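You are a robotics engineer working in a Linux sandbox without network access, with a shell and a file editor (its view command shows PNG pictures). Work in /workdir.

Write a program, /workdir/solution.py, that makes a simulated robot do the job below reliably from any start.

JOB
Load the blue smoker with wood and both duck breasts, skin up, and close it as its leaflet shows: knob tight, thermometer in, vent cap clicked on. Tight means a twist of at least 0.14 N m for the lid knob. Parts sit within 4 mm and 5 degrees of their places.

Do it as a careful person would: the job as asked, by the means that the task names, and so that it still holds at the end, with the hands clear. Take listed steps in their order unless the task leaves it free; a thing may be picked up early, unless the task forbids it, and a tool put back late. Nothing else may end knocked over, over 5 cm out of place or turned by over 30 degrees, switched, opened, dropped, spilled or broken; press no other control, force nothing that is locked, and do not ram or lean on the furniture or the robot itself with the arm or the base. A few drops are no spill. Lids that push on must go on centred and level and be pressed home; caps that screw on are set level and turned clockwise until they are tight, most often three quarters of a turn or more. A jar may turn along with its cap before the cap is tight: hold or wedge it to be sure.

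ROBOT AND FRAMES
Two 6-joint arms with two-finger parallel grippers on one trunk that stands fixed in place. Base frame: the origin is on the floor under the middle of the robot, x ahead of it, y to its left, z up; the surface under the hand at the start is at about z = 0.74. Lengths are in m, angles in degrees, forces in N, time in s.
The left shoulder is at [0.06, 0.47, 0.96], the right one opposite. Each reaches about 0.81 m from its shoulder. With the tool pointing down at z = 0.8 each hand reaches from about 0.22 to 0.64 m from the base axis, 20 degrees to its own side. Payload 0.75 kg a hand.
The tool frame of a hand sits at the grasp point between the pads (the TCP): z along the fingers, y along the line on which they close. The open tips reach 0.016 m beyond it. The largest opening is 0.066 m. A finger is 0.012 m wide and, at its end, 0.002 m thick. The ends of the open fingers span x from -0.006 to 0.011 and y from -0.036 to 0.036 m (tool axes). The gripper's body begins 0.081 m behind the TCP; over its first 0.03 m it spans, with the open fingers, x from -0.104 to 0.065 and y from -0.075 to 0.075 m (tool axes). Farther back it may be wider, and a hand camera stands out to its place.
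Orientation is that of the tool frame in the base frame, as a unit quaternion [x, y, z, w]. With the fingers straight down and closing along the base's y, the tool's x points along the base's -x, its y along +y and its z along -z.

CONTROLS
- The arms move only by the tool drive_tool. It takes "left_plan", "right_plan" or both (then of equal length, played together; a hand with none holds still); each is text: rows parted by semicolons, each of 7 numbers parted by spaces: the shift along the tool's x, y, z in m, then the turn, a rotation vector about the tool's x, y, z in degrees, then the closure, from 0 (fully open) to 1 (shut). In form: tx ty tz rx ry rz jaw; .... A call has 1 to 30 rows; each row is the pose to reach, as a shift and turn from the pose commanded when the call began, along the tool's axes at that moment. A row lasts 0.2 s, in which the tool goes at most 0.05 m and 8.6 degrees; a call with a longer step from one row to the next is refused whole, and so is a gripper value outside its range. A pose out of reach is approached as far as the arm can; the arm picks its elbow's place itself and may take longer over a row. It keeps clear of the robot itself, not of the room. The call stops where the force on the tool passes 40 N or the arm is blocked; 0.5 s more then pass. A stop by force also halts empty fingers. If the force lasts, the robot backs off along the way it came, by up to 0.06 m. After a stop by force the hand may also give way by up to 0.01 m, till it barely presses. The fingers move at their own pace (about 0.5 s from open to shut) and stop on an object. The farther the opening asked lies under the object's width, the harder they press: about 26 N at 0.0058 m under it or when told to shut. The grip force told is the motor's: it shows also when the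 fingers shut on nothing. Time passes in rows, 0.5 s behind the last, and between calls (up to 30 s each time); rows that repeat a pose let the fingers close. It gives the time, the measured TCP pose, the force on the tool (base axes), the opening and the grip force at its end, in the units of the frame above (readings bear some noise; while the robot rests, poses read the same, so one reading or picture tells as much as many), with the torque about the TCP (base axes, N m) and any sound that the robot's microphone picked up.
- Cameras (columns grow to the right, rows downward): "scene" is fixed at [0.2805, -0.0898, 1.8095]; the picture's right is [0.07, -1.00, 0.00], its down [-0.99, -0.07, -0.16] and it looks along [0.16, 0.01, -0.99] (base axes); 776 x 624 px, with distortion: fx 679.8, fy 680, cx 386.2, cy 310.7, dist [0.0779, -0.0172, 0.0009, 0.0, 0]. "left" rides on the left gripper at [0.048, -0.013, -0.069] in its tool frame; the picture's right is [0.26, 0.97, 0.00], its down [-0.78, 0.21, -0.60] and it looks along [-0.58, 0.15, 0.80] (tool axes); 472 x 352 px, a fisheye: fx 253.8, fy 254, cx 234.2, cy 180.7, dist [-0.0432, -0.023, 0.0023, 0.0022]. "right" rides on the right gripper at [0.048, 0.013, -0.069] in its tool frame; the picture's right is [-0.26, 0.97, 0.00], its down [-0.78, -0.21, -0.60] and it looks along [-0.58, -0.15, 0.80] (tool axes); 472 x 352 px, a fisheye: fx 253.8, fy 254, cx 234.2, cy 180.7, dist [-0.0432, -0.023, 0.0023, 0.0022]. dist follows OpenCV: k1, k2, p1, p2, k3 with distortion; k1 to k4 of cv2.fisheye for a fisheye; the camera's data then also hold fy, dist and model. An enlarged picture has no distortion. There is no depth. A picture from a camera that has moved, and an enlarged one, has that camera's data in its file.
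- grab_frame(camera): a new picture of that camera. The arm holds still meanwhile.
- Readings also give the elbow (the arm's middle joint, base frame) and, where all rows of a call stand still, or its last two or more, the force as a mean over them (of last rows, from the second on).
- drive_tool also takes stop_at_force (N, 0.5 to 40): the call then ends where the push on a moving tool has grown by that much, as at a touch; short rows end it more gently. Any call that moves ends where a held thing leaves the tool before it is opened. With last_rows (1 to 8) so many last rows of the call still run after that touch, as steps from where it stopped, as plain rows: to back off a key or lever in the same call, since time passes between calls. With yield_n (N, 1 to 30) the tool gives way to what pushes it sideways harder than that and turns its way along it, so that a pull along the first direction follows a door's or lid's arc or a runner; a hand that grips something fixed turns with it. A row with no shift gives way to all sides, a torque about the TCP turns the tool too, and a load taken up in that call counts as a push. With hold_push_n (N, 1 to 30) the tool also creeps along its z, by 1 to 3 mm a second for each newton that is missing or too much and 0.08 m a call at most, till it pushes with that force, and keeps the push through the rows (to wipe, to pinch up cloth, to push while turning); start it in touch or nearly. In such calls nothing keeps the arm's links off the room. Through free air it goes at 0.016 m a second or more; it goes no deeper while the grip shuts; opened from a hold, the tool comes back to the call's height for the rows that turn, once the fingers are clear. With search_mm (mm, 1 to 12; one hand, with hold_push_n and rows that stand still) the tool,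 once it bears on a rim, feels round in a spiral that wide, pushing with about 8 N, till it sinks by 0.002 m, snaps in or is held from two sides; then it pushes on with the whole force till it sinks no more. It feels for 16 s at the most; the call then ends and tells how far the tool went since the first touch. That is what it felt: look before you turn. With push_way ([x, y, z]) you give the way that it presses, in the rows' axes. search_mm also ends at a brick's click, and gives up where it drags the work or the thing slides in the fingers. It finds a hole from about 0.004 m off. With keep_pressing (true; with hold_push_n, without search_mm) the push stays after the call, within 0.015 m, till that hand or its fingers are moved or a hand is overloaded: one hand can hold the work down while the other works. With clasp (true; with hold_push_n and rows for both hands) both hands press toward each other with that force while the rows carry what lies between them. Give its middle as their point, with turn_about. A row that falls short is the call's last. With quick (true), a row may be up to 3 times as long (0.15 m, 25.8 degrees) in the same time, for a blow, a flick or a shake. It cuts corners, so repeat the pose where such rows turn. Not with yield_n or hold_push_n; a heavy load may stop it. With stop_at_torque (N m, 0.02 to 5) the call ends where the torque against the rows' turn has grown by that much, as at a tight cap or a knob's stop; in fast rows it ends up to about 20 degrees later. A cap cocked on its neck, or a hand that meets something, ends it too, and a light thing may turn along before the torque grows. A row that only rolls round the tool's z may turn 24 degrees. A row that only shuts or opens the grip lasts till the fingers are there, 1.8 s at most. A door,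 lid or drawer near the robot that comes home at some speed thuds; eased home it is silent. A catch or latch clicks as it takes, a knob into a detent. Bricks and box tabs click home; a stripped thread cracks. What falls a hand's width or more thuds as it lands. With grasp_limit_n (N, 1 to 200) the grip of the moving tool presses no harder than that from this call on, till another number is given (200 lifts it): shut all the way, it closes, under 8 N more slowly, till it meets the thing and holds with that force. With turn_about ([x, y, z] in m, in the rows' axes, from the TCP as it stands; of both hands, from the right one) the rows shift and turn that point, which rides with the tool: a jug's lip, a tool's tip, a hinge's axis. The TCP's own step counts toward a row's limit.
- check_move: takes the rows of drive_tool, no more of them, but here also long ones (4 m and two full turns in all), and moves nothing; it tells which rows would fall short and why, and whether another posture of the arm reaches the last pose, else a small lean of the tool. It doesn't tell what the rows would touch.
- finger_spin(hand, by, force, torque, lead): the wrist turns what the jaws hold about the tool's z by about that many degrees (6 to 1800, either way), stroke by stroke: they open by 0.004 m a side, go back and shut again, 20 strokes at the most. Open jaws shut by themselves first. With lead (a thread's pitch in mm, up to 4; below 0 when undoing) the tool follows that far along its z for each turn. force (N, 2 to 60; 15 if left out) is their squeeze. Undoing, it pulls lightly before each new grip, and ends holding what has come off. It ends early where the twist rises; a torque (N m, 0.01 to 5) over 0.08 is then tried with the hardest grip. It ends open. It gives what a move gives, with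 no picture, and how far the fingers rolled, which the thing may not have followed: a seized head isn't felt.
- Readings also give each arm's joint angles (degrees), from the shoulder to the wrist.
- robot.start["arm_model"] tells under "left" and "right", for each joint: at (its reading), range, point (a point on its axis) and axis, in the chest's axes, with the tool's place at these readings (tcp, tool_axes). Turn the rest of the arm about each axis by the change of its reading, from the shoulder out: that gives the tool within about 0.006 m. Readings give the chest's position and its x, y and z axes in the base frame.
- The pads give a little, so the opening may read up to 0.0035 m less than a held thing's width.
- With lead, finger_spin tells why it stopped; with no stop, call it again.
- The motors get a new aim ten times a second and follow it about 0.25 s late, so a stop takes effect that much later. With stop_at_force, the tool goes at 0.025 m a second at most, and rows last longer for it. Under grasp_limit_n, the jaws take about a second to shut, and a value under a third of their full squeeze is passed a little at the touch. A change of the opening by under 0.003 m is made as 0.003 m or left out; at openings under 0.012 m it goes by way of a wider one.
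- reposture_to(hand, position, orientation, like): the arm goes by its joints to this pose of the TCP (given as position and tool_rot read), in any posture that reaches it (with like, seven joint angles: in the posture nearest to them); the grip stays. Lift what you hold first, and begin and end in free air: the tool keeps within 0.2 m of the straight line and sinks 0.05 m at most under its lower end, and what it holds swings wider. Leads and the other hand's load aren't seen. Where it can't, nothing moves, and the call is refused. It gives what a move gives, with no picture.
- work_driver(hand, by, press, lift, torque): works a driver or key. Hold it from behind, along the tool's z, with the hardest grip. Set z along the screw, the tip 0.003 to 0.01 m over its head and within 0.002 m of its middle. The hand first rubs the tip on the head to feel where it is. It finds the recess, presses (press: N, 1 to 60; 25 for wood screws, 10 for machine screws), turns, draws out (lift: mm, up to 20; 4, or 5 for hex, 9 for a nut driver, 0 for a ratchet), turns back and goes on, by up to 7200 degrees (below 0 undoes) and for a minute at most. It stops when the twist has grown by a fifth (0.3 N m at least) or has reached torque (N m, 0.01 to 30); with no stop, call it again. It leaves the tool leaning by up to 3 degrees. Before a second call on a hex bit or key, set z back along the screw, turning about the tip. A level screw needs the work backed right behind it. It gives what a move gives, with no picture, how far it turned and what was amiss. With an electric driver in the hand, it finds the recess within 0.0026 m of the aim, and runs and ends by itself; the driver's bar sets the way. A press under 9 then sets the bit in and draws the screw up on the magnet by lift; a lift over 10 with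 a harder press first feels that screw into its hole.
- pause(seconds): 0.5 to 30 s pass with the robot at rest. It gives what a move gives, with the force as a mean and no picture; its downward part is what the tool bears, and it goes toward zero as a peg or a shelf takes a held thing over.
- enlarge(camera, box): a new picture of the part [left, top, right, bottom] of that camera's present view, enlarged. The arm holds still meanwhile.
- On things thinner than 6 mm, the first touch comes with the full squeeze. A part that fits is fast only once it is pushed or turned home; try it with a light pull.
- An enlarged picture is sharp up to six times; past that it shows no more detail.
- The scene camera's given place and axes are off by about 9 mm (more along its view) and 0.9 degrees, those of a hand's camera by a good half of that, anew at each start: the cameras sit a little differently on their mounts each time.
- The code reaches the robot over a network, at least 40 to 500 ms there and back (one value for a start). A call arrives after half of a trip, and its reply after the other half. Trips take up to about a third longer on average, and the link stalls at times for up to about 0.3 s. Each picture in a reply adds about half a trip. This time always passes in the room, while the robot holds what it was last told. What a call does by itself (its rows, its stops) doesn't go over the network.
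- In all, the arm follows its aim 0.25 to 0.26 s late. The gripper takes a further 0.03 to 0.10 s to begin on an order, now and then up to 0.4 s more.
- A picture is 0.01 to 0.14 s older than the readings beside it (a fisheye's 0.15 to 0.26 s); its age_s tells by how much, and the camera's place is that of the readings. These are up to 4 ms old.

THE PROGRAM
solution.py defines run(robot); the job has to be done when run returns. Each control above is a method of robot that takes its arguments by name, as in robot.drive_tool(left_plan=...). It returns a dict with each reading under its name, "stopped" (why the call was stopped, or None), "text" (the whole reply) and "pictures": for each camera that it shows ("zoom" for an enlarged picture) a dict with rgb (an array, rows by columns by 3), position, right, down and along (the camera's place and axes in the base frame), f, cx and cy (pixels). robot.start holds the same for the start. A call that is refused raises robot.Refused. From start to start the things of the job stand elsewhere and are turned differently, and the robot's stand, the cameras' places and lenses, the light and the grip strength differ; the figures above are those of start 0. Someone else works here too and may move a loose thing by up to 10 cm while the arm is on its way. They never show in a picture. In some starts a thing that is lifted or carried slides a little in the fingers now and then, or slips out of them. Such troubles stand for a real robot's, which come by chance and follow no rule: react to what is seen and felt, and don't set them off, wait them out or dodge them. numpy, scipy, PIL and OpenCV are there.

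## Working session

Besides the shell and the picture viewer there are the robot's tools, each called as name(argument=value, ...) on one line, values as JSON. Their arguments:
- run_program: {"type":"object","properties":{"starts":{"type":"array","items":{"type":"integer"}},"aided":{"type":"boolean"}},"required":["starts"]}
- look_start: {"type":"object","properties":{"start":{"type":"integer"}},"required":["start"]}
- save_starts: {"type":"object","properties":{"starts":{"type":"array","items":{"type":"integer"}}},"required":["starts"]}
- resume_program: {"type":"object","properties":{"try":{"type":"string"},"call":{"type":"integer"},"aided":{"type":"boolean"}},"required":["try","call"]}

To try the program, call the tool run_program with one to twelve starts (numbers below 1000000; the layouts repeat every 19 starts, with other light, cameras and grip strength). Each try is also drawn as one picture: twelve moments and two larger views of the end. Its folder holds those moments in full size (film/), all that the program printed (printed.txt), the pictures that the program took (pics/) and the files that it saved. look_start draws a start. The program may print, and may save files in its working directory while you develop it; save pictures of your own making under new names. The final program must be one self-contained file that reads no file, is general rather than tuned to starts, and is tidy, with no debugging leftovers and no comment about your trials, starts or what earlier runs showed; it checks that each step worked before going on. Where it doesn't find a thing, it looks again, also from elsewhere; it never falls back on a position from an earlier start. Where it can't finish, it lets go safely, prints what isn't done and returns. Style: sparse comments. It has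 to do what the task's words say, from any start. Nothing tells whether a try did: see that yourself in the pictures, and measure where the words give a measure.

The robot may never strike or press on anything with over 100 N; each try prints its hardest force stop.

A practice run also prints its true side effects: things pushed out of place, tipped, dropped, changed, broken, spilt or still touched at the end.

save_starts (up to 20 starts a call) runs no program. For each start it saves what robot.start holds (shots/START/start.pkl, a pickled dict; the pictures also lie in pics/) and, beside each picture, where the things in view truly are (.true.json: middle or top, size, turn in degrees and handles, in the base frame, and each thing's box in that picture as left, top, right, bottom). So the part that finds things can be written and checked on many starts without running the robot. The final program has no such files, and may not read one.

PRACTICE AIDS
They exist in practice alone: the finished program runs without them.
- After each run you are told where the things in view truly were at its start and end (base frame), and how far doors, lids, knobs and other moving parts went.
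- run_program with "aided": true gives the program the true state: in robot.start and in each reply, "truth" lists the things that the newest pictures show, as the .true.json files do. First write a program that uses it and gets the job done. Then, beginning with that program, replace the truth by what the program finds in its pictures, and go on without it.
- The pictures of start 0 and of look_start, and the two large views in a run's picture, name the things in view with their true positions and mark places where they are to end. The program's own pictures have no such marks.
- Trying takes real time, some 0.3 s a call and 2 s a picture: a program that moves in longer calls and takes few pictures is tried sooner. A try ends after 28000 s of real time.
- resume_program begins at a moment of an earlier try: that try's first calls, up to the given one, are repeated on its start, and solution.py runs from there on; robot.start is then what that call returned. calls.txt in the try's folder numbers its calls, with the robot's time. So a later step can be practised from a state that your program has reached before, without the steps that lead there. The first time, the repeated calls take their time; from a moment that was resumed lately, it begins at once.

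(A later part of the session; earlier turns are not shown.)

```bash
cd /workdir; cat src/e_arm.py src/f_world.py
```

```text
# ---------------------------------------------------------------- arm control

# Reading minus command of each joint once it has moved up, or down, its range.
LAG = np.array([[-0.14, 0.12], [0.41, 3.35], [-0.1, 0.8], [-0.15, 0.15], [-0.22, 0.34], [-0.33, 0.28]])
GIVE = np.array([0.23, 0.24, 0.24, 0.5, 0.5, 0.5])  # degrees per N m
LEARNING = np.array([0.35, 0.7, 0.5, 0.3, 0.3, 0.3])
LIMITS = np.array([[-165, -95, 24, -165, 8, -172], [165, 65, 172, 165, 123, 172]])
DRIFT = [1, 1, 1, 0.25, 0.25, 0.25]
OPEN = 66


class Stopped(Trouble):
    """A move ended early."""


class Arm:
    """One arm, with its friction and with the errors of its readings as parts of the belief."""

    def __init__(self, robot, belief, name):
        self.robot, self.belief, self.name = robot, belief, name
        self.side = side = 1 if name == "left" else -1
        self.signs = np.array([-side, 1, 1, -side, 1, -side])
        self.blocks = [(name, part) for part in ("zero", "flex", "tool", "drift")]
        belief.put(self.blocks[0], np.zeros(6), [1.2, 1.5, 1.5, 3, 2.5, 2.5])
        belief.put(self.blocks[1], np.zeros(6), [0.8] * 6)
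        belief.put(self.blocks[2], np.eye(4), [2, 2, 3, 0.4, 0.4, 0.4])
        belief.put(self.blocks[3], np.zeros(6), DRIFT)
        self.mount = name, "mount"
        axes = np.c_[[0.256 * side, 0.9667, 0], [-0.7756, 0.2054 * side, -0.5969], [-0.577, 0.1528 * side, 0.8023]]
        belief.put(self.mount, pose([47.8, -12.6 * side, -70], turn(turn_of(axes))), [4, 4, 4, 0.35, 0.35, 0.35])
        self.q, self.held, self.hold, self.jaw, self.parked, self.synced = None, None, None, 0.0, False, False
        self.clicked = False
        self.way, self.extra, self.load = np.zeros(6, int), np.zeros((6, 2)), np.zeros(3)
        self.read(robot.start)
        self.aim = self.q - self.lag(self.q)

    def read(self, reply):
        name = self.name
        T = pose(np.array(reply[name + "_position"]) * 1000, Rotation.from_quat(reply[name + "_tool_rot"]).as_matrix())
        q = np.delete(reply[name + "_joint angles"], 2) * self.signs
        J = jacobian(self.side, q)
        q = q + np.linalg.solve(J.T @ J + 1.3 * np.eye(6), J.T @ between(fk(self.side, q), T))
        if self.q is not None:
            self.belief.fade(self.blocks[3], np.exp(-norm((q - self.q) * [1, 1, 1, 0.6, 0.6, 0.4]) / 40), DRIFT)
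        self.q, self.reply, self.width = q, reply, reply[name + "_gripper_width"] * 1000
        self.clicked |= bool(re.search("heard:.*(snap|click)", reply.get("text", "")))

    def twist(self):
        """The torque that resists a clockwise turn, in N m."""
        return -self.place()[:3, 2] @ self.reply[self.name + "_torque"]

    def place(self, q=None):
        """Where the tool truly is at these readings."""
        zero, flex, tool, drift = (self.belief[block] for block in self.blocks)
        q = self.q if q is None else q
        return nudge(fk(self.side, q + zero + flex * joint_loads(self.side, q)) @ tool, drift)

    def camera(self):
        return self.place() @ self.belief[self.mount]

    def joints_for(self, T):
        zero, flex, tool, drift = (self.belief[block] for block in self.blocks)
        q = ik(self.side, nudge(T, -drift) @ inv(tool))
        if q is not None:
            q = q - zero - flex * joint_loads(self.side, q - zero)
            if ((q > LIMITS[0]) & (q < LIMITS[1])).all():
                return q
        return None

    def lag(self, q, way=None):
        way, scale = self.way if way is None else way, np.ones(6)
        scale[1:3] = np.maximum(0.2, joint_loads(self.side, q)[1:3])
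        torque = np.degrees(self.load @ jacobian(self.side, q)[:3]) / 1000
        return LAG[range(6), way] * scale + self.extra[range(6), way] + GIVE * torque

    def path(self, A, B, step=25):
        """Readings along a straight, eased move, turning whichever way the wrist allows."""
        yaw = yaw_of(B[:3, :3] @ A[:3, :3].T)
        rest, shift = turn_of(rz(-yaw) @ B[:3, :3] @ A[:3, :3].T), B[:3, 3] - A[:3, 3]
        for angle in (yaw, yaw - np.copysign(360, yaw)):
            count = int(1.5 * max(norm(shift), 3.5 * abs(angle), 3.5 * norm(rest)) / step) + 2
            t = np.linspace(0, 1, count + 1)
            path = [self.joints_for(pose(A[:3, 3] + s * shift, rz(s * angle) @ turn(s * rest) @ A[:3, :3]))
                    for s in t * t * (3 - 2 * t)]
            if all(q is not None for q in path) and abs(np.diff(path, axis=0)).max() < 25:
                return path[1:]
        return None

    def play(self, aims, **options):
        """Sends commanded joint angles as rows."""
        for first in range(0, len(aims), 30):
            origin, part = inv(fk(self.side, self.aim)), aims[first:first + 30]
            steps = [origin @ fk(self.side, q) for q in part]
            rows = "; ".join(" ".join(f"{v:.6f}" for v in (*D[:3, 3] / 1000, *turn_of(D), self.jaw)) for D in steps)
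            self.read(self.robot.drive_tool(**{self.name + "_plan": rows}, **options))
            self.aim, self.parked = part[-1], False
            trace("play", self.name, len(part), "dev", self.q - self.aim, "F", np.array(self.reply[self.name + "_contact_force"]), "w", round(self.width, 1), options, brief(self.reply))  # DEV
            if self.reply["stopped"] or "out of reach" in self.reply["text"]:
                self.lose_aim()
                raise Stopped(f"the {self.name} arm stopped: {self.reply['stopped'] or 'out of reach'}")

    def lose_aim(self):
        self.aim, self.synced = self.q - [0, 1.8, 0.3, 0, 0, 0], False

    def relax(self):
        """Takes the strain off the arm, so that it stays put when it lets go."""
        self.load, self.extra = np.zeros(3), np.zeros((6, 2))
        self.play(list(np.linspace(self.aim, self.q - (self.lag(self.q, 0) + self.lag(self.q, 1)) / 2, 4)[1:]))

    def follow(self, path, learn=True, **options):
        """Moves the readings along a path, commanding each joint ahead by its friction."""
        last, aims, asked = self.q, [self.aim], np.zeros(6, bool)
        for k, q in enumerate(path):
            way = self.way
            moves = abs((path[min(2, len(path) - 1)] if k < 2 else q) - last) > 0.04
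            self.way = np.where(moves, (path[min(2, len(path) - 1)] if k < 2 else q) < last, way)
            stages = [self.q, q] if k == 0 and (way != self.way).any() else [q]
            last, asked = np.where(moves & (k > 1), q, last), asked | moves
            for stage in stages:
                aim = np.where(asked, stage - self.lag(stage), aims[-1])
                step = between(fk(self.side, aims[-1]), fk(self.side, aim))
                aims += list(np.linspace(aims[-1], aim, int(max(norm(step[:3]) / 45, norm(step[3:]) / 8)) + 2)[1:])
        before = self.q  # DEV
        self.play(aims[1:] + aims[-1:], **options)
        pickle.dump((self.side, before, np.array(path), np.array(aims), self.q, self.way.copy(), asked, learn, self.held and self.held.sort), open("moves.pkl", "ab"))  # DEV
        if learn and self.synced:
            self.extra[range(6), self.way] += np.clip(self.q - path[-1], -1.5, 1.5) * asked * LEARNING
        elif learn:
            self.aim = self.aim + (self.q - path[-1]) * asked
        trace("  miss", between(self.place(path[-1]), self.place()), "q", self.q - path[-1], "way", self.way)  # DEV

    def go(self, T, step=25, **options):
        path = self.path(self.place(), T, step)
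        if path is None:
            raise Trouble(f"the {self.name} arm cannot reach {T[:3, 3].round()}")
        self.follow(path, **options)

    def joints_to_shift(self, point, miss, spared=()):
        """The change of the joints that shifts a point of the tool, sparing the shoulder and elbow, which stick."""
        weight, cost = np.array([1, 1, 0.5, 0.8, 0.8, 0.8]), np.array([0.5, 0.5, 1.0, 0.2, 0.2, 0.2])
        J, cost[list(spared)] = jacobian(self.side, self.q), 1e3
        J[:3] += np.radians(np.cross(J[3:].T, self.place()[:3, :3] @ point).T)
        J = J * weight[:, None]
        for _ in range(3):
            change = np.linalg.solve(J.T @ J + np.diag(cost ** 2), J.T @ (miss * weight))
            cost[abs(change) < [0.04, 0.12, 0.45, 0, 0, 0]] = 1e3
        return change

    def creep(self, T, point=TIP, stir=0.0, **options):
        """A short move of a point of the tool, which may circle on its way; returns how far it stays off."""
        miss = between(self.place() @ pose(point), T @ pose(point))
        count = 28 if stir else int(norm(miss[:3]) / 3) + 1
        t = np.linspace(0, 1, count + 1)[1:, None]
        path = self.q + t * self.joints_to_shift(point, miss)
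        if stir:
            circle = [self.joints_to_shift(point, stir * axis, (1, 2)) for axis in np.eye(6)[:2]]
            path += np.minimum(1, 8 * np.minimum(t, 1 - t)) * np.c_[np.cos(20 * t), np.sin(20 * t)] @ circle
        self.follow(list(path), **options)
        return between(self.place() @ pose(point), T @ pose(point))

    def press(self, force, **options):
        """Pushes straight down for a while."""
        rows = "; ".join([f"0 0 0 0 0 0 {self.jaw}"] * 12)
        self.read(self.robot.drive_tool(**{self.name + "_plan": rows}, hold_push_n=force,
                                        push_way=list(-self.place()[2, :3]), **options))
        trace("press", self.name, force, options, "at", self.place()[:3, 3], "F", np.array(self.reply[self.name + "_contact_force"]), brief(self.reply))  # DEV
        self.lose_aim()

    def roll(self, angle, step, **options):
        """Turns the last joint alone; tells whether it went all the way."""
        count = int(abs(angle) / step) + 1
        try:
            self.play([self.aim + np.eye(6)[5] * angle * (k + 1) / count for k in range(count)], **options)
        except Stopped:
            return False
        return True

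    def settle(self, T, tolerance=0.5, point=TIP):
        miss = between(self.place() @ pose(point), T @ pose(point))
        for _ in range(3):
            if norm(miss[:2]) < tolerance and abs(miss[2]) < 1 + tolerance and norm(miss[3:]) < 1.3:
                break
            miss = self.creep(T, point)

    def jump(self, T):
        """Goes through free air by the joints, which also sets the command anew."""
        q = self.joints_for(T)
        if q is None:
            raise Trouble(f"the {self.name} arm cannot reach {T[:3, 3].round()}")
        self.way, self.extra = (q < self.q) * 1, np.zeros((6, 2))
        aim = q - self.lag(q)
        goal = fk(self.side, aim)
        self.read(self.robot.reposture_to(hand=self.name, position=list(goal[:3, 3] / 1000),
                                          orientation=list(Rotation.from_matrix(goal[:3, :3]).as_quat()),
                                          like=list(np.insert(aim * self.signs, 2, 0))))
        self.aim, self.parked, self.synced = aim, False, True
        trace("jump", self.name, T[:3, 3], "q", q, "miss", self.q - q, brief(self.reply))  # DEV
        if self.reply["stopped"]:
            self.lose_aim()
            raise Stopped(f"the {self.name} arm stopped: {self.reply['stopped']}")

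    def open(self, width=OPEN):
        self.jaw = 1 - min(width, OPEN) / OPEN
        self.play([self.aim] * 3, grasp_limit_n=200)

    def shut(self, force):
        self.jaw = 1.0
        self.play([self.aim] * 5, grasp_limit_n=force)


# ---------------------------------------------------------------- the things and how they are seen

MISTAKES = {"block": [flat(0, 0, 90, 0)], "grid": [flat(0, -12, 0, 0), flat(0, 12, 0, 0)]}


class Thing:
    """A thing whose pose is kept relative to what bears it: the table, another thing or an arm."""

    def __init__(self, belief, name):
        self.belief, self.name, self.sort = belief, name, name.split()[0]
        self.kind, self.parent, self.found = KINDS[self.sort], None, False
        self.slot, self.origin, self.last, self.tries, self.unseen = None, None, None, 0, False
        belief.put(name, flat(400, 0, 0), [100] * 6)

    @property
    def blocks(self):
        return [self.name] + (self.parent.blocks if self.parent else [])

    def place(self):
        return self.parent.place() @ self.belief[self.name] if self.parent else self.belief[self.name]

    def known(self):
        return self.found and (not isinstance(self.parent, Thing) or self.parent.known())

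    def rides(self, other):
        return self is other or self.parent is other or (isinstance(self.parent, Thing) and self.parent.rides(other))

    def lose(self):
        self.last, self.found = self.place(), False

    def attach(self, parent, relative, sd):
        self.parent, self.found = parent, True
        self.belief.put(self.name, relative, sd)

    def rest(self, parent, z, shift, spin):
        """Takes the thing to stand level at a height in its new parent's frame."""
        T = inv(parent.place()) @ self.place() if parent else self.place()
        self.attach(parent, flat(*T[:2, 3], yaw_of(T), z), [shift, shift, 0.3, 0.2, 0.2, spin])


class World:
    def __init__(self, robot):
        self.robot, self.belief = robot, Belief()
        self.things = {name: Thing(self.belief, name) for name in (
            "lid", "pan", "stand", "thermometer", "cap", "guard", "grid", "board", "duck 1", "duck 2", "knob",
            "block 1", "block 2", "block 3")}
        self.belief.put("scene", np.eye(4), [8, 8, 12, 0.7, 0.7, 0.7])
        self.arms = [Arm(robot, self.belief, name) for name in ("left", "right")]
        self.overview = Shot(robot.start["pictures"]["scene"])
        self.scene_mount = self.overview.T

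    def known(self):
        return [thing for thing in self.things.values() if thing.known()]

    def scene_camera(self):
        error = self.belief["scene"]
        return pose(self.scene_mount[:3, 3] + error[:3, 3], error[:3, :3] @ self.scene_mount[:3, :3])

    def fit(self, shot, camera, blocks, subject, edges_at, size, slack=1.0, wanted=0.4):
        """Fits a subject's edges to a picture and takes the result in if enough of them match."""
        shot.T = start = camera()
        T, H = self.belief.slope(lambda: start @ inv(camera()) @ subject.place(), blocks + subject.blocks)
        ray = np.r_[T[:3, 3] - start[:3, 3], 0, 0, 0] * 0.3 / size
        spread = H @ self.belief.cov @ H.T + slack ** 2 * (np.diag([0.25] * 3 + [20 / size] * 3) ** 2 + np.outer(ray, ray))
        rounds = 4 if np.trace(spread[:3, :3]) > 30 or np.trace(spread[3:, 3:]) > 12 else 2
        step, information, share, count = fit_edges(shot, edges_at, T, spread, rounds)
        good = share > wanted and count > (12 if share > 0.5 else 20)
        trace("  fit", subject.name, "ok" if good else "BAD", round(share, 2), count, step, "sd", np.sqrt(np.diag(spread))) if count or subject.name == self.focus else 0  # DEV
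        if good:
            self.belief.absorb(H, spread, step, information)
            shot.T = camera()
        return share if good or (wanted > 1 and count > 12) else 0

    def around(self, thing):
        return [(other.kind, other.place()) for other in self.known()
                if other is not thing and norm((other.place() - thing.place())[:3, 3]) < 330]

    def fit_thing(self, shot, camera, blocks, thing, wanted=0.4):
        eye, others = camera()[:3, 3], self.around(thing)
        return self.fit(shot, camera, blocks, thing, lambda T: visible_edges(thing.kind, T, eye, others),
                        thing.kind.size[:2].max(), 3 if thing.sort == "duck" else 1, wanted)

    def locate(self, shot, camera, blocks, thing, wanted=0.4, doubts=(0, 4, 11)):
        """Fits a thing as well as can be, trying with more doubt and from the poses it is easily mistaken for."""
        belief, loose = self.belief, isinstance(thing.parent, Arm)
        before = best = belief.save()
        most = 0
        scale = np.array([1, 0.25, 1, 0.3, 1.5, 0.3] if loose else [1, 1, 0, 0, 0, 1])
        for doubt in doubts:
            for mistake in [np.eye(4)] + MISTAKES.get(thing.sort, []) * (thing.parent is None):
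                belief.restore(before)
                belief.value[thing.name] = belief[thing.name] @ mistake
                belief.blur(thing.name, doubt * scale)
                if doubt and not loose and len(blocks) > 1:
                    belief.blur(blocks[3], np.multiply(DRIFT, 2))
                share = self.fit_thing(shot, camera, blocks, thing, wanted)
                if share > (max(most + 0.15, 0.6) if doubt and loose else most + (0.08 if doubt and most else 0.02)):
                    most, best = share, belief.save()
            if most > (0.5 if loose else 0.72) or (doubt and (most or not loose)):
                break
        belief.restore(best)
        shot.T = camera()
        return most

    def align(self, shot, camera, blocks, things):
        """Fits several things as one, which finds a camera's pose from far off."""
        anchor, eye, parts = things[0], camera()[:3, 3], []
        for thing in things:
            into = inv(anchor.place()) @ thing.place()
            rows = visible_edges(thing.kind, thing.place(), eye, self.around(thing))
            parts.append(np.c_[apply(into, rows[:, :3]), rows[:, 3:6] @ into[:3, :3].T, rows[:, 6:9] @ into[:3, :3].T,
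                               rows[:, 9:]][::2])
        return self.fit(shot, camera, blocks, anchor, lambda T: np.vstack(parts), 300, 6, 0.3)

    def in_view(self, shot, thing):
        """The share of a thing's edges that a picture can show."""
        T, eye = thing.place(), shot.T[:3, 3]
        points = apply(T, visible_edges(thing.kind, T, eye, self.around(thing))[:, :3])
        seen = sample(shot.free, np.r_[shot.project(points), [[0, 0]]][None], cv2.INTER_NEAREST).sum()
        return seen / max(1, len(visible_edges(thing.kind, T, eye, [])))

    def look(self, arm, *things):
        """Looks with a hand's camera at what it holds, at these things and at landmarks; returns the shares matched."""
        shot = Shot(self.robot.grab_frame(camera=arm.name)["pictures"][arm.name])
        blocks, shares = arm.blocks + [arm.mount], {}
        trace("look", arm.name, "#%d" % mark(shot), "at", arm.place()[:3, 3], "q", arm.q); self.focus = things[0].name if things else None  # DEV
        if not arm.held and arm.width > OPEN - 3:
            self.fit(shot, arm.camera, blocks, arm, lambda T: finger_edges(arm.width), 200, 0.5, 0.6)
        shot.T = arm.camera()
        for finger in finger_solids(arm.width):
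            shot.hide(arm.place(), finger, 1.2)
        if arm.held:
            shares[arm.held] = self.locate(shot, arm.camera, blocks, arm.held, 0.3)
            for solid in arm.held.kind.solids:
                shot.hide(arm.held.place(), solid, 2)
        marks = [thing for thing in self.known() if not thing.rides(arm) and self.in_view(shot, thing) > 0.3]
        marks.sort(key=lambda thing: norm(thing.place()[:3, 3] - shot.T[:3, 3]) / thing.kind.size[:2].max() ** 0.5)
        _, H = self.belief.slope(arm.camera, blocks)
        if marks and np.trace((H @ self.belief.cov @ H.T)[3:, 3:]) > 3:
            self.align(shot, arm.camera, blocks, marks)
        for thing in [thing for thing in marks if thing not in things and thing.sort != "duck"][:3]:
            self.fit_thing(shot, arm.camera, blocks, thing, 0.55)
        for thing in things:
            shares[thing] = self.locate(shot, arm.camera, blocks, thing)
        keep(shot)  # DEV
        self.shot = shot
        return shares

    def hide_arms(self, shot):
        for arm in self.arms:
            _, points, _ = chain(arm.side, arm.q)
            for solid in hand_body(round(arm.width)).solids:
                shot.hide(arm.place(), solid, 10)
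            for a, b in ((points[1], points[2]), (points[2], points[3])):
                shot.hide(np.eye(4), Solid(np.vstack([end + slab(40, 40, -40, 40).corners for end in (a, b)])), 10)

    def zoom(self, points, margin):
        """An enlarged scene picture around some points."""
        self.overview.T = self.scene_camera()
        pixels = self.overview.project(points)
        low, high = pixels.min(0) - margin * 0.65, pixels.max(0) + margin * 0.65
        grow = np.maximum(0, 110 - (high - low)) / 2
        low, high = np.clip([low - grow, high + grow], 0, self.overview.size)
        if (high - low).min() < 20:
            return None
        shot = Shot(self.robot.enlarge(camera="scene", box=[int(v) for v in (*low, *high)])["pictures"]["zoom"])
        shot.T = self.scene_camera()
        self.hide_arms(shot)
        trace("zoom", "#%d" % mark(shot)); self.focus = None  # DEV
        return shot

    def look_from_above(self, *things):
        shot = self.zoom(np.vstack([apply(thing.place(), thing.kind.wire) for thing in things]), 25)
        shares = {thing: self.fit_thing(shot, self.scene_camera, ["scene"], thing, 0.5) if shot else 0 for thing in things}
        keep(shot)  # DEV
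        return shares

    def layout(self, *without):
        """The bodies around, with their poses, but for some things and what they bear."""
        return [(PLATFORM, np.eye(4))] + [(thing.kind, thing.place()) for thing in self.known()
                                          if not any(thing.rides(other) for other in without)]


def clearance(body, T, layout, far=30):
    return min([far] + [body.gap(T, other, U, far) for other, U in layout])
```

```bash
cd /workdir; cat src/g_survey.py src/h_plan.py
```

```text
# ---------------------------------------------------------------- finding the things

# Mean and spread of a colour, as tones less those of the table, and what any other colour counts.
COLOURS = {"wood": ((0, 0, 0), (0.4, 0.12, 0.045), 0.05), "blue": ((-0.17, 0.65, 0.05), (0.4, 0.25, 0.12), 0.02),
           "steel": ((0.2, 0.25, 0.01), (0.3, 0.1, 0.06), 0.05), "black": ((-0.25, 0.25, 0), (0.25, 0.12, 0.06), 0.05),
           "rubber": ((-0.95, 0.28, 0), (0.3, 0.15, 0.08), 0.05), "red": ((0, -0.35, -0.35), (0.3, 0.22, 0.15), 0.05),
           "skin": ((0.22, 0.08, 0.045), (0.25, 0.11, 0.075), 0.15), "cherry": ((0.17, 0, 0.01), (0.11, 0.1, 0.05), 0.35),
           "pale": ((0.18, 0.05, 0.04), (0.4, 0.3, 0.055), 0.05)}


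def patch(x, y, z, a, b):
    return np.array([[x + i * a, y + k * b, z] for i in (-1, 0, 1) for k in (-1, 0, 1)])


AROUND = "wood", np.array([34 * rz(a)[:, 0] for a in range(0, 360, 30)])
PATCHES = {
    "pan": [("blue", patch(0, 0, 60, 52, 87))],
    "lid": [("blue", patch(0, 0, 40, 55, 45)), ("rubber", patch(0, GROMMET, 46, 2, 2))],
    "guard": [("steel", patch(0, 0, 27, 42, 78))], "grid": [("wood", patch(0, 0, 2, 45, 78))],
    "block": [("pale", patch(0, 0, 13, 6, 5)), ("cherry", patch(0, 0, 17, 8, 7)), AROUND],
    "duck": [("skin", patch(0, 0, 24, 30, 8))],
    "knob": [("black", patch(0, 0, 22, 7, 7)), AROUND], "cap": [("red", patch(0, 0, 10, 4, 4))],
    "thermometer": [("steel", patch(0, 0, 48, 7, 7))], "stand": [("wood", patch(6, 0, 40, 1, 16))],
    "board": [("steel", np.vstack([patch(0, 0, 8, 6, 24), patch(0, 0, 8, 134, 27)]))],
}
ROUND = "knob", "cap", "thermometer"
SYMMETRY = {"lid": 360, "stand": 360} | dict.fromkeys(ROUND, 1)
TIPPED = {"block": [ry(90), rx(90)], "cap": [ry(90), ry(180)], "knob": [ry(61), ry(90), ry(180)],
          "thermometer": [ry(68), ry(90), ry(180)]}
ON_STAND = {"thermometer": flat(-18, 0, 0, 6), "cap": flat(22, 0, 0, 40)}
ORIGIN, CELLS, PITCH = np.array([50, -720]), (400, 680), 2


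class TopView:
    """A picture redrawn from above on a level plane."""

    def __init__(self, shot, z):
        self.eye, self.z = shot.T[:3, 3], z
        x, y = np.indices(CELLS) * PITCH + ORIGIN[:, None, None]
        pixels = shot.project(np.dstack([x, y, np.full(CELLS, z)]))
        self.free = sample(shot.free, pixels, cv2.INTER_NEAREST) > 0
        self.tones = sample(shot.tones, pixels)
        table = self.free & (abs(x - 375) < 145) & (abs(y + 100) < 330) & (self.tones[..., 1] < -0.12)
        self.tones -= np.median(self.tones[table], 0) if table.any() else 0

    def likeness(self, colour):
        mean, spread, least = COLOURS[colour]
        tones = self.tones - mean
        if colour == "cherry":
            tones[..., 0] -= cv2.resize(median_filter(self.tones[::4, ::4, 0], 9), CELLS[::-1])
        return (least + (1 - least) * np.exp(-0.5 * ((tones / spread) ** 2).sum(2)) * self.free).astype("f4")

    def edge_maps(self):
        """The strength of edges for eight directions of their normal."""
        gx, gy = np.gradient(self.tones, axis=(0, 1))
        sizes = [norm(gx * np.cos(a) + gy * np.sin(a), axis=2) for a in np.arange(8) * np.pi / 8]
        sizes = [np.maximum(0, sizes[k] - 0.7 * sizes[(k + 4) % 8]) for k in range(8)]
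        return [np.where(self.free, cv2.GaussianBlur(cv2.dilate(size / (size + 0.03), np.ones((2, 2))), (0, 0), 0.8),
                         0.2).astype("f4") for size in sizes]

    def cells(self, points):
        points = self.eye + (points - self.eye) * (self.z - self.eye[2]) / (points[:, 2:] - self.eye[2])
        return (points[:, :2] - ORIGIN) / PITCH


def search(shot, sort, z, patches, rest=np.eye(3), area=None):
    """The scores and poses at which a picture looks most like a thing resting at height z, within an area."""
    kind, found = KINDS[sort], []
    view = TopView(shot, z + 0.6 * kind.size[2])
    edges, colours = view.edge_maps(), [view.likeness(colour) for colour, _ in patches]
    half = int(np.clip((view.eye[2] - z) / 16, 20, 60))
    period = 360 if abs(rest[2, 2]) < 0.9 and sort in ROUND else SYMMETRY.get(sort, 180)
    yaws = np.arange(0, period, np.clip(800 // kind.size[:2].max(), 4, 10))
    tile = np.dstack(np.indices((2 * half, 2 * half))) * PITCH

    def mean_at(maps, cells, weights):
        total = np.zeros((2 * half, 2 * half), "f4")
        for image, (i, k), weight in zip(maps, np.rint(cells).astype(int) - half, weights):
            if 0 <= i <= CELLS[0] - 2 * half and 0 <= k <= CELLS[1] - 2 * half:
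                total += weight * image[i:i + 2 * half, k:k + 2 * half]
        return total / (np.sum(weights) + 1e-9)

    for x, y in itertools.product(np.arange(190, 700, 2 * half * PITCH), np.arange(-560, 500, 2 * half * PITCH)):
        places = tile + [x, y]
        for yaw in yaws:
            T = kind.lying(rz(yaw) @ rest, *places[half, half], z)
            score = (places[..., 0] < 720) * (area(places, yaw) if area else 1.0)
            for image, (_, points) in zip(colours, patches):
                score = score * mean_at([image] * len(points), view.cells(apply(T, points)), [1] * len(points))
            if score.max() < 0.15:
                continue
            rows = visible_edges(kind, T, view.eye, [])
            points = apply(T, rows[:, :3])
            cells = view.cells(points)
            tangent = view.cells(points + rows[:, 3:6] @ T[:3, :3].T) - cells
            bins = (np.rint(np.arctan2(tangent[:, 1], tangent[:, 0]) * 8 / np.pi).astype(int) + 4) % 8
            score = np.sqrt(score) * mean_at([edges[k] for k in bins], cells, rows[:, 12])
            for _ in range(4):
                i, k = np.unravel_index(score.argmax(), score.shape)
                found.append((score[i, k], places[i, k], yaw))
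                score[max(0, i - 8):i + 9, max(0, k - 8):k + 9] = 0
    best = []
    for score, place, yaw in sorted(found, key=lambda item: -item[0])[:600]:
        if score > 0.15 and all(norm(place - other) > 0.6 * kind.size[:2].min() for _, other, _ in best):
            best.append((score, place, yaw))
    return [(score, kind.lying(rz(yaw) @ rest, *place, z)) for score, place, yaw in best[:4]]


def leaning(kind, T, layout):
    """The pose in which a flat thing let down at T comes to rest on the bodies under it."""
    steps = [np.arange(1.5 - size / 2, size / 2, 3) for size in kind.size[:2]]
    points = apply(T, [(x, y, 0) for x, y in itertools.product(*steps)])
    cloud = np.c_[points[:, :2] - T[:2, 3], heights(points, layout)]
    planes = Solid(np.r_[cloud, np.zeros((1, 3))]).planes
    plane = max(planes[planes[:, 2] > 0.01], key=lambda plane: plane[3] / plane[2])
    tilt = unit(np.cross(EZ, plane[:3])) * np.degrees(np.arccos(plane[2]))
    return pose([*T[:2, 3], -plane[3] / plane[2]], turn(tilt) @ T[:3, :3])


class Survey(World):
    """Keeps track of what stands where on the table."""

    def __init__(self, robot):
        super().__init__(robot)
        self.left_end, self.room = -np.inf, None
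        for name, T in ON_STAND.items():
            self.things[name].attach(self.things["stand"], T, [1, 1, 0.3, 0.5, 0.5, 2])

    def rise(self, arm, z=905):
        for _ in range(4):
            try:
                if arm.place()[2, 3] < z - 8:
                    arm.go(at_height(arm.place(), z), 20)
            except Stopped:
                if arm.held:
                    raise

    def park_arms(self):
        for arm in self.arms:
            if not arm.parked:
                self.rise(arm)
                arm.jump(pose([50, arm.side * 200, 1030], rz(-arm.side * 90) @ DOWN))
                arm.parked = True

    def suppose(self, thing, T, camera, blocks, firm):
        """Puts a thing where a camera seems to show it, as unsure as that camera's pose."""
        relative = inv(camera()) @ T

        def seen():
            eye, there = camera()[:3, 3], camera() @ relative
            position = eye + (there[:3, 3] - eye) * (T[2, 3] - eye[2]) / (there[2, 3] - eye[2])
            return pose(position, rz(yaw_of(there @ inv(T))) @ T[:3, :3])

        shift, spin = 3 + thing.kind.size.max() / 40, 2 + 250 / thing.kind.size.max()
        rise, tilt = (4, 7) if not firm else (0.7, 2) if is_tipped(T) else (0.3, 0.1)
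        thing.parent, thing.found = None, True
        self.belief.derive(thing.name, seen, blocks, [shift, shift, rise, tilt, tilt, spin])

    def searches(self, thing):
        """Where and how to search for a thing, in order: the height, colours, ways of resting and area."""
        sort, last, board = thing.sort, thing.last, self.things["board"]
        riders = [other for other in self.things.values() if other.parent is thing and other.found]
        plain, upright = PATCHES[sort][:sort not in ("pan", "grid")], [np.eye(3)]
        full = PATCHES[sort] + [(colour, apply(self.belief[other.name], points))
                                for other in riders for colour, points in PATCHES[other.sort]]

        def on_board(places, yaw):
            local = (places - board.place()[:2, 3]) @ board.place()[:2, :2]
            return (abs(local) < [100, 12]).all(2) & (abs(wrap(yaw - yaw_of(board.place()), 180)) < 12)

        def near(places, _):
            return norm(places - last[:2, 3], axis=2) < 140

        if sort == "duck" and board.known() and last is None:
            yield TABLE + board.kind.size[2], full, upright, on_board
        if last is not None:
            yield thing.kind.lowest(last), plain, upright + TIPPED.get(sort, []), near
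        yield TABLE + (thing.slot[3] if thing.slot else 0), plain if riders and sort != "stand" else full, upright, None
        if last is not None and sort in TIPPED:
            yield TABLE, plain, TIPPED[sort], None

    def candidates(self, thing, shot, z, patches, rests, area):
        """The likely poses of a thing, the likeliest first."""
        free, usual = shot.free.copy(), -90 if thing.last is None else yaw_of(thing.last)
        for other in self.known():
            if other.sort == thing.sort or not (area or (other.sort, thing.sort) == ("board", "duck")):
                for solid in other.kind.solids:
                    shot.hide(other.place(), solid, 0)
        places = [place for rest in rests for place in search(shot, thing.sort, z, patches, rest, area)]
        places.sort(key=lambda place: -place[0])
        shot.free = free
        trace("FIND", thing.name, area and area.__name__, [(round(float(s), 2), T[:2, 3], round(tilt_of(T))) for s, T in places[:6]])  # DEV
        return [T if is_tipped(T) or (thing.sort in SYMMETRY and not thing.slot)
                else flat(*T[:2, 3], wrap(yaw_of(T) - usual, 180) + usual, T[2, 3]) for _, T in places[:9]]

    def restings(self, thing, T, eye):
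        """The poses that a thing appearing at T may have, each with its bearer, if seated, and whether it lies flat."""
        kind, layout = thing.kind, self.layout(thing)
        sight = apply(T, kind.middle) - eye

        def at(z):
            return pose(T[:3, 3] + sight * (z - kind.lowest(T)) / sight[2], T[:3, :3])

        if thing.slot:
            return [(T, None, True)]
        seats = [(self.things[name], flat(0, y, 0, z)) for sort, name, y, z in SLOTS if sort == thing.sort]
        seats += [(self.things["stand"], seat) for sort, seat in ON_STAND.items() if sort == thing.sort]
        seats = [(bearer, bearer.place() @ seat) for bearer, seat in seats if bearer.known() and not is_tipped(T)]
        seated = [(at(U[2, 3]), bearer, True) for bearer, U in seats if norm((at(U[2, 3]) - U)[:2, 3]) < 10]
        z = kind.lowest(T)
        for _ in range(2):
            z = heights(apply(at(z), [kind.middle]), layout)[0]
        firm = np.ptp(heights(apply(at(z), kind.middle + 0.8 * (kind.wire - kind.middle)), layout)) < 2
        poses = [at(z)]
        if not firm and not is_tipped(T) and thing.sort not in ROUND:
            poses += [U for U in (at(TABLE), leaning(kind, at(z / 2 + TABLE / 2 + 5), layout)) if not is_tipped(U)]
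        return seated + [(U, None, firm) for U in poses]

    def find_in(self, thing, shot, camera, blocks):
        """Searches a picture for a thing and checks the likely places, on enlarged pictures if it is the scene's."""
        before, parent, best = self.belief.save(), thing.parent, None
        most = least = {"grid": 0.45, "block": 0.6}.get(thing.sort, 0.55)
        for how in list(self.searches(thing)):
            shot.T = camera()
            for T in self.candidates(thing, shot, *how) if most < least + 0.12 else []:
                if most >= least + 0.12 and norm((T - best[1])[:2, 3]) > 45:
                    continue
                close = shot if shot.fisheye else self.zoom(apply(T, thing.kind.wire), 30)
                for U, bearer, firm in self.restings(thing, T, camera()[:3, 3]) if close else []:
                    self.suppose(thing, U, camera, blocks, firm)
                    share = self.locate(close, camera, blocks, thing, 0.4, doubts=(0,))
                    share += 0.1 * (tilt_of(U) > 150) + 0.06 * bool(bearer) - 0.04 * (not firm)
                    trace("   as", round(tilt_of(U)), U[:3, 3], bearer and bearer.name, firm, round(share, 2), "->", thing.place()[:3, 3], round(tilt_of(thing.place())))  # DEV
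                    if share > most:
                        most, best = share, (self.belief.save(), U, bearer)
                    self.belief.restore(before)
                    thing.parent, thing.found = parent, False
                keep(close)  # DEV
        if best:
            saved, U, bearer = best
            self.belief.restore(saved)
            thing.parent, thing.found = None, True
            if bearer:
                thing.rest(bearer, (inv(bearer.place()) @ U)[2, 3], 1.5, 1.5)
            audit(self, thing, None)  # DEV
        return thing.found

    def scan(self, thing):
        """Searches for a thing with the hands' cameras, beginning near where it last was."""
        last = (400, 0) if thing.last is None else thing.last[:2, 3]
        views = [np.array([x, y]) for x in (300, 470) for y in (-400, -200, 0, 200, 380)]
        for x, y in sorted(views, key=lambda view: norm(view + [60, 0] - last)):
            arm = self.arms[0 if y > 0 else 1]
            T = pose([x, y, 980], ry(8) @ DOWN)
            if arm.joints_for(T) is not None:
                if not arm.parked and not self.arms[arm.side > 0].parked:
                    self.park_arms()
                arm.jump(T)
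                arm.open()
                self.look(arm)
                found = self.find_in(thing, self.shot, arm.camera, arm.blocks + [arm.mount])
                self.park_arms()
                if found:
                    return True
        return False

    def survey(self):
        """Checks the things on the table against a new scene picture and finds those that have gone."""
        self.park_arms()
        shot = self.overview = Shot(self.robot.grab_frame(camera="scene")["pictures"]["scene"])
        shot.T = self.scene_camera()
        self.hide_arms(shot)
        trace("SURVEY #%d" % mark(shot)); self.focus = None  # DEV
        for thing in self.things.values():
            if not thing.found and thing.last is not None:
                self.find_in(thing, shot, self.scene_camera, ["scene"])
        standing = [thing for thing in self.things.values() if not thing.parent]
        riding = [thing for thing in self.things.values() if thing.parent and not thing.slot and thing.sort != "pan"]
        for things in (standing, riding):
            for thing in things:
                if (thing.found and self.in_view(shot, thing) > 0.5
                        and self.fit_thing(shot, self.scene_camera, ["scene"], thing, 2) < 0.55
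                        and not self.look_from_above(thing)[thing]):
                    thing.lose()
            for thing in [thing for thing in things
                          if not thing.found and not self.find_in(thing, shot, self.scene_camera, ["scene"])]:
                if not self.scan(thing):
                    raise Trouble(f"the {thing.sort} is nowhere to be seen")
        shot.T = self.scene_camera()
        keep(shot)  # DEV
        self.map_table(shot)

    def map_table(self, shot):
        """Notes how far each point of the table in view is from things that are no part of the job."""
        view = TopView(shot, TABLE)
        for thing in self.known():
            shot.hide(thing.place(), Solid(thing.kind.wire), 12)
        unlike = (view.likeness("wood") < 0.15) & ((view.tones[..., 0] > 0.05) | (view.tones[..., 2] < -0.1))
        foreign = cv2.medianBlur((unlike & TopView(shot, TABLE).free).astype("u1"), 5)
        foreign[:(240 - ORIGIN[0]) // PITCH] = 0
        self.room = np.where(view.free, cv2.distanceTransform(1 - foreign, cv2.DIST_L2, 3) * PITCH, 30)
        self.left_end = max(self.left_end, *(apply(thing.place(), thing.kind.wire)[:, 1].max() for thing in self.known()))

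    def room_at(self, points):
        i, k = np.clip((points[:, :2] - ORIGIN) // PITCH, 0, np.subtract(CELLS, 1)).astype(int).T
        return self.room[i, k].min()

    def is_bare(self, points):
        return self.room_at(points) > 50 and points[:, 1].max() < self.left_end - 35


# ---------------------------------------------------------------- grasps and places

class Hold:
    """The tool's pose on a thing, with the fingertips at a point."""

    def __init__(self, point, R, width, room, cost):
        self.point, self.T, self.cost = point, pose(point - R @ TIP, R), cost
        self.width, self.opening, self.release = width, min(OPEN, width + 2 * room), min(OPEN, width + 7)
        self.least = max(1.2, min(width - 4, 0.8 * width))
        self.note = round(yaw_of(R @ DOWN)), round(tilt_of(R @ DOWN)), room  # DEV


def holds(point, widths, lean, tilts=(0,), rooms=(8, 4.5)):
    """Holds for each direction of the closing line in widths that lean by up to lean and reach down to a point."""
    return [Hold(point + 4.8 * abs(ry(a)[0, 2]) * EZ, rz(yaw) @ rx(tilt) @ ry(-a) @ DOWN, width, room,
                 (a / 20) ** 2 + (tilt / 4) ** 2 + (room < 7))
            for yaw, width in widths.items() for a in range(-(lean // 10) * 5, lean + 1, 5)
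            for tilt in tilts for room in rooms]


def slanted(z, widths):
    """Holds through a point of a thing's axis from all sides, for when it has tipped over."""
    turns = [(rz(yaw) @ ry(a) @ DOWN, width) for yaw, width in widths.items() for a in range(-175, 180, 10)]
    return [Hold(z * EZ + 3 * R[:, 2], R, width, 7, 0) for R, width in turns]


def all_round(width, step=15):
    return dict.fromkeys(range(0, 360, step), width)


SIDEWAYS, BLOCK_WIDTHS = (0, -3, 3, -6, 6), {-3: 26.5, 87: 30.3, 177: 26.5, 267: 30.3}
HOLDS = {
    "block": holds((0, 0, 3.5), BLOCK_WIDTHS, 30),
    "duck": holds((0, 0, 4), {0: 50, 180: 50}, 40, SIDEWAYS),
    "guard": holds((0, 0, 28.5), {90: 12, 270: 12}, 45, SIDEWAYS, (10,)),
    "grid": holds((0, 0, 10), {0: 3, 180: 3}, 45, SIDEWAYS, (10,)),
    "lid": holds((0, 0, 42), all_round(6), 35, rooms=(10,)),
    "knob": holds((0, 0, 13), all_round(36), 0),
    "cap": holds((0, 0, 5), all_round(24), 0),
    "thermometer": holds((0, 0, 41), all_round(36), 0),
    "stand": holds((0, 0, 18), {0: 44, 180: 44}, 40),
}
SLANTED = {"block": slanted(8.5, BLOCK_WIDTHS), "cap": slanted(8.5, all_round(24, 45)),
           "knob": slanted(19, all_round(36, 45)), "thermometer": slanted(44.5, all_round(36, 45))}
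for _hold in HOLDS["knob"]:
    _hold.T[:2, 3] = 0
CAP_TOP = holds((0, 0, 17), all_round(0), 0, rooms=(17,))
LONG_WALLS = [hold for x in (-66.5, 66.5) for hold in holds((x, 0, 49.5), {90: 3, 270: 3}, 45, SIDEWAYS, (8,))]
SHORT_WALLS = {z: [hold for y in (-101.5, 101.5) for hold in holds((0, y, z), {0: 3, 180: 3}, 30, SIDEWAYS, (7,))]
               for z in (42, 52)}
BEHIND = [hold for y in (-34, 34) for hold in holds((0, y, 26), {0: 0, 180: 0}, 45, SIDEWAYS, (0,))]
BAR_ENDS = [hold for y in (-43, 43) for hold in holds((0, y, 28.5), {90: 12, 270: 12}, 45, SIDEWAYS, (10,))]


def strain(arm, T):
    """What a tool pose costs for being near the end of the arm's reach."""
    q = ik(arm.side, T) if T[2, 2] < -0.55 else None
    if q is None or q[2] < 41 or q[4] < 14 or q[4] > 115 or abs(q[5]) > 162:
        return np.inf
    return (max(0, 65 - q[2]) / 12) ** 2 + (max(0, abs(q[5]) - 140) / 15) ** 2 + (max(0, 30 - q[4]) / 10) ** 2


def crowding(T, width, kind, place, layout):
    """What a tool pose costs for being near the thing it takes and those around."""
    hand = hand_body(round(width))
    if hand.lowest(T) < TABLE + 2 or HOUSING.lowest(T) < TABLE + 8:
        return np.inf
    gap = clearance(hand, T, layout, 8)
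    return np.inf if gap < 2 or hand.gap(T, kind, place, 2) < 1 else (8 - gap) ** 2 / 10


def plan_move(arms, sort, start, goals, before, after, limit=40.0):
    """The cheapest (cost, arm, hold, goal) that takes a thing from start to one of the goals, or None."""
    kind, options, best, picks = KINDS[sort], [], None, {}
    tipped = start is not None and is_tipped(start)
    for arm, hold in itertools.product(arms, SLANTED.get(sort, []) if tipped else HOLDS[sort]):
        cost = hold.cost + (strain(arm, start @ hold.T) if start is not None else 0)
        if tipped:
            cost += (tilt_of(start @ hold.T @ pose(R=DOWN)) / 30) ** 2 + (20 * (start @ hold.T)[2, 1]) ** 2
        if cost < limit:
            options += [(cost + strain(arm, goal @ hold.T), arm, hold, goal) for goal in goals
                        if abs((goal @ hold.T)[2, 1]) < 0.2]
    for cost, arm, hold, goal in sorted(options, key=lambda option: option[0]):
        if cost >= limit:
            break
        if start is not None:
            if hold not in picks:
                picks[hold] = crowding(start @ hold.T, hold.opening, kind, start, before)
            cost += picks[hold]
        if cost < limit:
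            cost += crowding(goal @ hold.T, hold.release, kind, goal, after)
        if cost < limit - 0.2 and (start is None or arm.path(raised(start @ hold.T, 70), raised(goal @ hold.T, 70), 60)):
            best, limit = (cost, arm, hold, goal), cost - 0.3
    return best


def plan_touch(arms, thing, choices, layout):
    """The best (arm, hold) for working on a thing where it is."""
    def cost(option):
        arm, hold = option
        T = thing.place() @ hold.T
        return hold.cost + strain(arm, T) + (8 - clearance(hand_body(round(hold.opening)), T, layout, 8)) ** 2 / 10

    best = min(itertools.product(arms, choices), key=cost)
    if cost(best) == np.inf:
        raise Trouble(f"no hand reaches the {thing.sort}")
    return best


def plan_drag(arms, thing, choices, goal, layout):
    """The (arm, hold, pose) that slides a thing farthest toward a goal with the least strain."""
    start, options, best, limit = thing.place(), [], None, np.inf
    way = between(start, goal)
    for arm, hold in itertools.product(arms, choices):
        worst = 0
        for share in np.linspace(0, 1, 13):
            worst = max(worst, strain(arm, nudge(start, share * way) @ hold.T))
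            if worst == np.inf:
                break
            pushing = (start[:3, :3] @ hold.point)[:2] @ way[:2] < 0
            if share * norm(way[:2]) > 15 or share == 1:
                cost = hold.cost / 2 + worst + 3 * worst ** 2 + 2 * pushing + 25 * (1 - share)
                options.append((cost, arm, hold, nudge(start, share * way)))
    for cost, arm, hold, end in sorted(options, key=lambda option: option[0]):
        for T in (start, end):
            if cost < limit:
                cost += crowding(T @ hold.T, hold.opening, thing.kind, T, layout)
        if cost < limit:
            best, limit = (arm, hold, end), cost
    if not best:
        raise Trouble(f"no hand can slide the {thing.sort}")
    return best
```

```bash
cd /workdir; cat src/i_hands.py
```

```text
# ---------------------------------------------------------------- handling

WEIGHTS = {"pan": 12, "lid": 4.6, "guard": 1.8, "duck": 1.6, "stand": 1.3, "grid": 0.7}  # N
GRIPS = {"duck": 5, "cap": 3}  # N; anything else takes the full grip
DEPTHS = {"guard": 17, "grid": 15.5, "lid": 7, "knob": 8, "cap": 10.5, "thermometer": 34}  # from first touch to seat
UNGUIDED, PEGS = ("block", "guard", "duck"), ("knob", "thermometer")


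class Hands(Survey):
    """Taking, carrying, sliding and setting down."""

    def confirm(self, arm, thing):
        self.belief.blur(thing.name, [0.4, 0.4, 0, 0, 0, 0.4])
        if not self.look(arm, thing)[thing]:
            raise Trouble(f"the {thing.sort} is not where it was")

    def approach(self, arm, thing, hold):
        """Brings the open hand over a thing; returns what gives the tool pose at a height above the hold."""
        def aim(height=0.0):
            return raised(thing.place() @ hold.T, height)

        trace("GRASP", thing.name, arm.name, hold.note, thing.place()[:3, 3])  # DEV
        planned, arm.hold = thing.place(), hold
        arm.jump(at_height(aim(), max(915, aim(90)[2, 3])))
        arm.open()
        self.look(arm)
        arm.jaw = 1 - hold.opening / OPEN
        for height in (55, 22):
            arm.go(aim(height))
            self.confirm(arm, thing)
            if norm(between(planned, thing.place())[:3 if thing.sort in ROUND else 6]) > 20:
                raise Trouble(f"the {thing.sort} stands otherwise than planned")
        return aim

    def enclose(self, arm, thing, hold):
        aim = self.approach(arm, thing, hold)
        arm.go(aim(7), 8)
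        arm.settle(aim(7), 1.0)
        arm.creep(aim())
        arm.settle(aim())
        self.look(arm, thing); audit(self, thing, None); trace("  grasp miss", between(aim(), arm.place()))  # DEV

    def grip(self, arm, thing):
        most = arm.hold.width + (7 if thing.sort == "pan" else 3)
        arm.shut(GRIPS.get(thing.sort, 200))
        if arm.width > most and thing.sort in GRIPS:  # a light grip stalls if the fingertips rub on something
            arm.creep(raised(arm.place(), 2.5))
            arm.shut(GRIPS[thing.sort])
        if not arm.hold.least < arm.width < most:
            raise Trouble(f"the fingers closed to {arm.width:.0f} mm on the {thing.sort}")

    def grasp(self, arm, thing, hold):
        self.enclose(arm, thing, hold)
        self.grip(arm, thing)
        thing.origin = thing.parent, self.belief[thing.name]
        relative = inv(arm.place()) @ thing.place()
        relative[1, 3] -= apply(relative, hold.point)[1]
        thing.attach(arm, relative, [1.2, 1, 1.2, 1.5, 2, 1.5])
        arm.held = thing

    def mislay(self, thing):
        """Notes that a thing has to be sought somewhere below where it was."""
        T = thing.place()
        floor = heights(apply(T, [thing.kind.middle]), self.layout(thing))[0]
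        thing.attach(None, raised(T, floor - thing.kind.lowest(T)), [5] * 6)
        thing.lose()

    def let_go(self, arm, parent, z, shift=2.0, spin=2.0):
        thing, arm.held = arm.held, None
        if parent or tilt_of(thing.place()) < 10:
            thing.rest(parent, z, shift, spin)
        else:
            self.mislay(thing)
        arm.relax()
        arm.open(arm.hold.release)
        arm.go(raised(arm.place(), 50), 12)
        if thing.found:
            self.look(arm, thing)
            audit(self, thing, thing.parent)  # DEV

    def check_load(self, arm, *things):
        """Looks at how the held thing sits, and at some other things."""
        thing = arm.held
        if arm.width < arm.hold.least:
            raise Trouble(f"the {thing.sort} slipped out")
        self.belief.blur(thing.name, [0.25, 0.1, 0.25, 0.3, 0.5, 0.2])
        shares = self.look(arm, *things)
        if things and thing.kind.size.max() > 100:
            audit(self, thing, things[0])  # DEV
            self.belief.blur(thing.name, [1.5, 1.5, 0.3, 0, 0, 0.8])
            for other, share in self.look_from_above(*things, thing).items():
                shares[other] += share
        for other in things:
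            if not shares[other] and self.in_view(self.shot, other) > 0.3:
                raise Trouble(f"the {other.sort} is not where it was")
        if things and not shares[thing] and not thing.unseen:  # after one fresh grip it is set in by feel
            thing.unseen = True
            raise Trouble(f"the {thing.sort} is not seen in the hand")
        return shares[thing]

    def carry(self, arm, goal, margin):
        """Takes the held thing to a tool pose, as low as what stands on the way allows."""
        thing, start = arm.held, arm.place()
        layout, hand = self.layout(thing), hand_body(round(arm.width))

        def is_clear(tool):
            T = tool @ self.belief[thing.name]
            points = apply(T, thing.kind.wire)
            return (clearance(thing.kind, T, layout, margin) >= margin and clearance(hand, tool, layout, 14) >= 14
                    and (points[:, 2].min() > TABLE + 50 or self.room_at(points) > 15))

        for z in max(start[2, 3], goal[2, 3]) + np.arange(0, 150, 12):
            path = arm.path(at_height(start, z), at_height(goal, z))
            if path and all(is_clear(arm.place(q)) for q in path):
                if z > start[2, 3] + 2:
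                    arm.go(at_height(start, z), 15)
                arm.go(at_height(goal, z), 20)
                if z > goal[2, 3] + 2:
                    arm.go(goal, 12)
                return
        raise Trouble(f"there is no way for the {thing.sort}")

    def hover(self, arm, aim, parent, height, via=()):
        """Lifts the held thing and brings it over its place, by way of some points as far as they are in reach."""
        thing = arm.held
        arm.load = -WEIGHTS.get(thing.sort, 0) * EZ
        arm.go(raised(arm.place(), 22), 8)
        margin = 14 if self.check_load(arm) else 35
        for point in via:
            stop = nudge(aim(height), np.r_[point - (aim() @ self.belief[thing.name])[:2, 3], np.zeros(4)])
            if strain(arm, stop) < np.inf:
                self.carry(arm, stop, margin)
        self.carry(arm, aim(height), margin)
        if parent:
            self.belief.blur(parent.blocks[-1], [0.7, 0.7, 0, 0, 0, 0.3])
        for _ in range(3):
            self.check_load(arm, *[parent] * bool(parent))
            audit(self, thing, parent)  # DEV
            miss = between(arm.place(), aim(height))
            if norm(miss[:2]) < 2.5 and norm(miss[3:]) < 1.5:
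                break
            arm.go(aim(height), 8)

    def line_up(self, arm, aim, parent, height):
        """Brings the held thing closely over its place."""
        foot = self.belief[arm.held.name][:3, 3]
        if norm((aim(height) - arm.place())[:3, 3]) > 5:
            arm.go(aim(height), 10)
        for _ in range(3):
            arm.settle(aim(height), point=foot)
            self.check_load(arm, parent)
            audit(self, arm.held, parent)  # DEV
            if norm(between(arm.place() @ pose(foot), aim(height) @ pose(foot))[[0, 1, 5]]) < 0.9:
                break

    def lower(self, arm, aim, height, stir=0.0):
        """Sets the held thing down from a height above its place, feeling for it; tells how high it came to rest."""
        foot = self.belief[arm.held.name][:3, 3]
        if stir:
            arm.creep(aim(height - 3), foot, learn=False)
            height -= 11
            miss = arm.creep(aim(height), foot, stir, learn=False)
            trace("  stirred to", round(height, 1), "miss", miss)  # DEV
            if miss[2] < -4:
                return height - miss[2]
        for height in np.linspace(height, -2.5, int(height / 6) + 3)[1:]:
            miss = arm.creep(aim(height), foot, learn=False)
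            trace("  lowered to", round(height, 1), "miss", miss)  # DEV
            if miss[2] < -4:
                break
        return height - miss[2]

    def seat(self, arm, aim, parent):
        """Lowers the held thing into its seat, feeling for the way in."""
        sort = arm.held.sort
        depth, peg = DEPTHS.get(sort, 0), sort in PEGS
        gap = depth + 4.5 + peg if depth else 7
        for stir in (2, 3.5, 4.5):
            self.line_up(arm, aim, parent, gap)
            rest = self.lower(arm, aim, gap, stir * (sort not in PEGS + UNGUIDED))
            trace("REST", sort, rest)  # DEV
            if peg and rest > 3:
                arm.press(6, **{"search_mm": 4} if rest > depth - 5 - depth / 10 else {})
                rest = (arm.place() - aim())[2, 3]
                trace("REST after search", rest)  # DEV
            if rest < (9 if sort in UNGUIDED else max(4.2, depth / 2)):
                if sort in UNGUIDED:
                    self.line_up(arm, aim, parent, max(rest, 0) + 0.5)
                return
        raise Trouble(f"the {sort} does not go into its seat")

    def put(self, arm, parent, goal, via=()):
        """Carries the held thing to a pose on the table or on another thing and lets it go there."""
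        thing = arm.held

        def aim(above=0.0):
            return raised((parent.place() @ goal if parent else goal) @ inv(self.belief[thing.name]), above)

        miss = between(arm.place(), aim())
        if parent and thing.sort in UNGUIDED and norm(miss[:3]) < 9 and norm(miss[3:]) < 12:
            self.check_load(arm, parent)
            self.line_up(arm, aim, parent, 2)
        elif parent:
            self.hover(arm, aim, parent, max(parent.kind.size[2] + 15 - goal[2, 3], 20))
            self.seat(arm, aim, parent)
        else:
            self.hover(arm, aim, None, 22, via)
            self.lower(arm, aim, 22)
        self.let_go(arm, parent, goal[2, 3])

    def set_aside(self, thing, plan, via=()):
        _, arm, hold, goal = plan
        self.grasp(arm, thing, hold)
        self.put(arm, None, goal, via)

    def drag(self, thing, choices, goal):
        arm, hold, end = plan_drag(self.arms, thing, choices, goal, self.layout(thing))
        self.grasp(arm, thing, hold)
        aim = end @ inv(self.belief[thing.name])
        arm.load = unit(arm.place()[:3, 3] - aim[:3, 3]) * WEIGHTS[thing.sort]
        with suppress(Trouble):
            way = between(arm.place(), aim)
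            if norm(way[:2]) > 40:
                arm.go(nudge(aim, -way * 25 / norm(way[:2])), 10)
            arm.go(aim, 6)
        self.let_go(arm, None, TABLE, 5, 4)

    def shove(self, thing, choices, goal):
        """Slides a light thing with the shut fingers."""
        arm, hold, end = plan_drag(self.arms, thing, choices, goal, self.layout(thing))
        aim = self.approach(arm, thing, hold)
        arm.go(aim(), 6)
        arm.go(end @ hold.T, 4)
        thing.attach(None, end, [3, 3, 0.3, 0.2, 0.2, 5])
        arm.go(raised(arm.place(), 80), 10)
        self.look(arm, thing)
```

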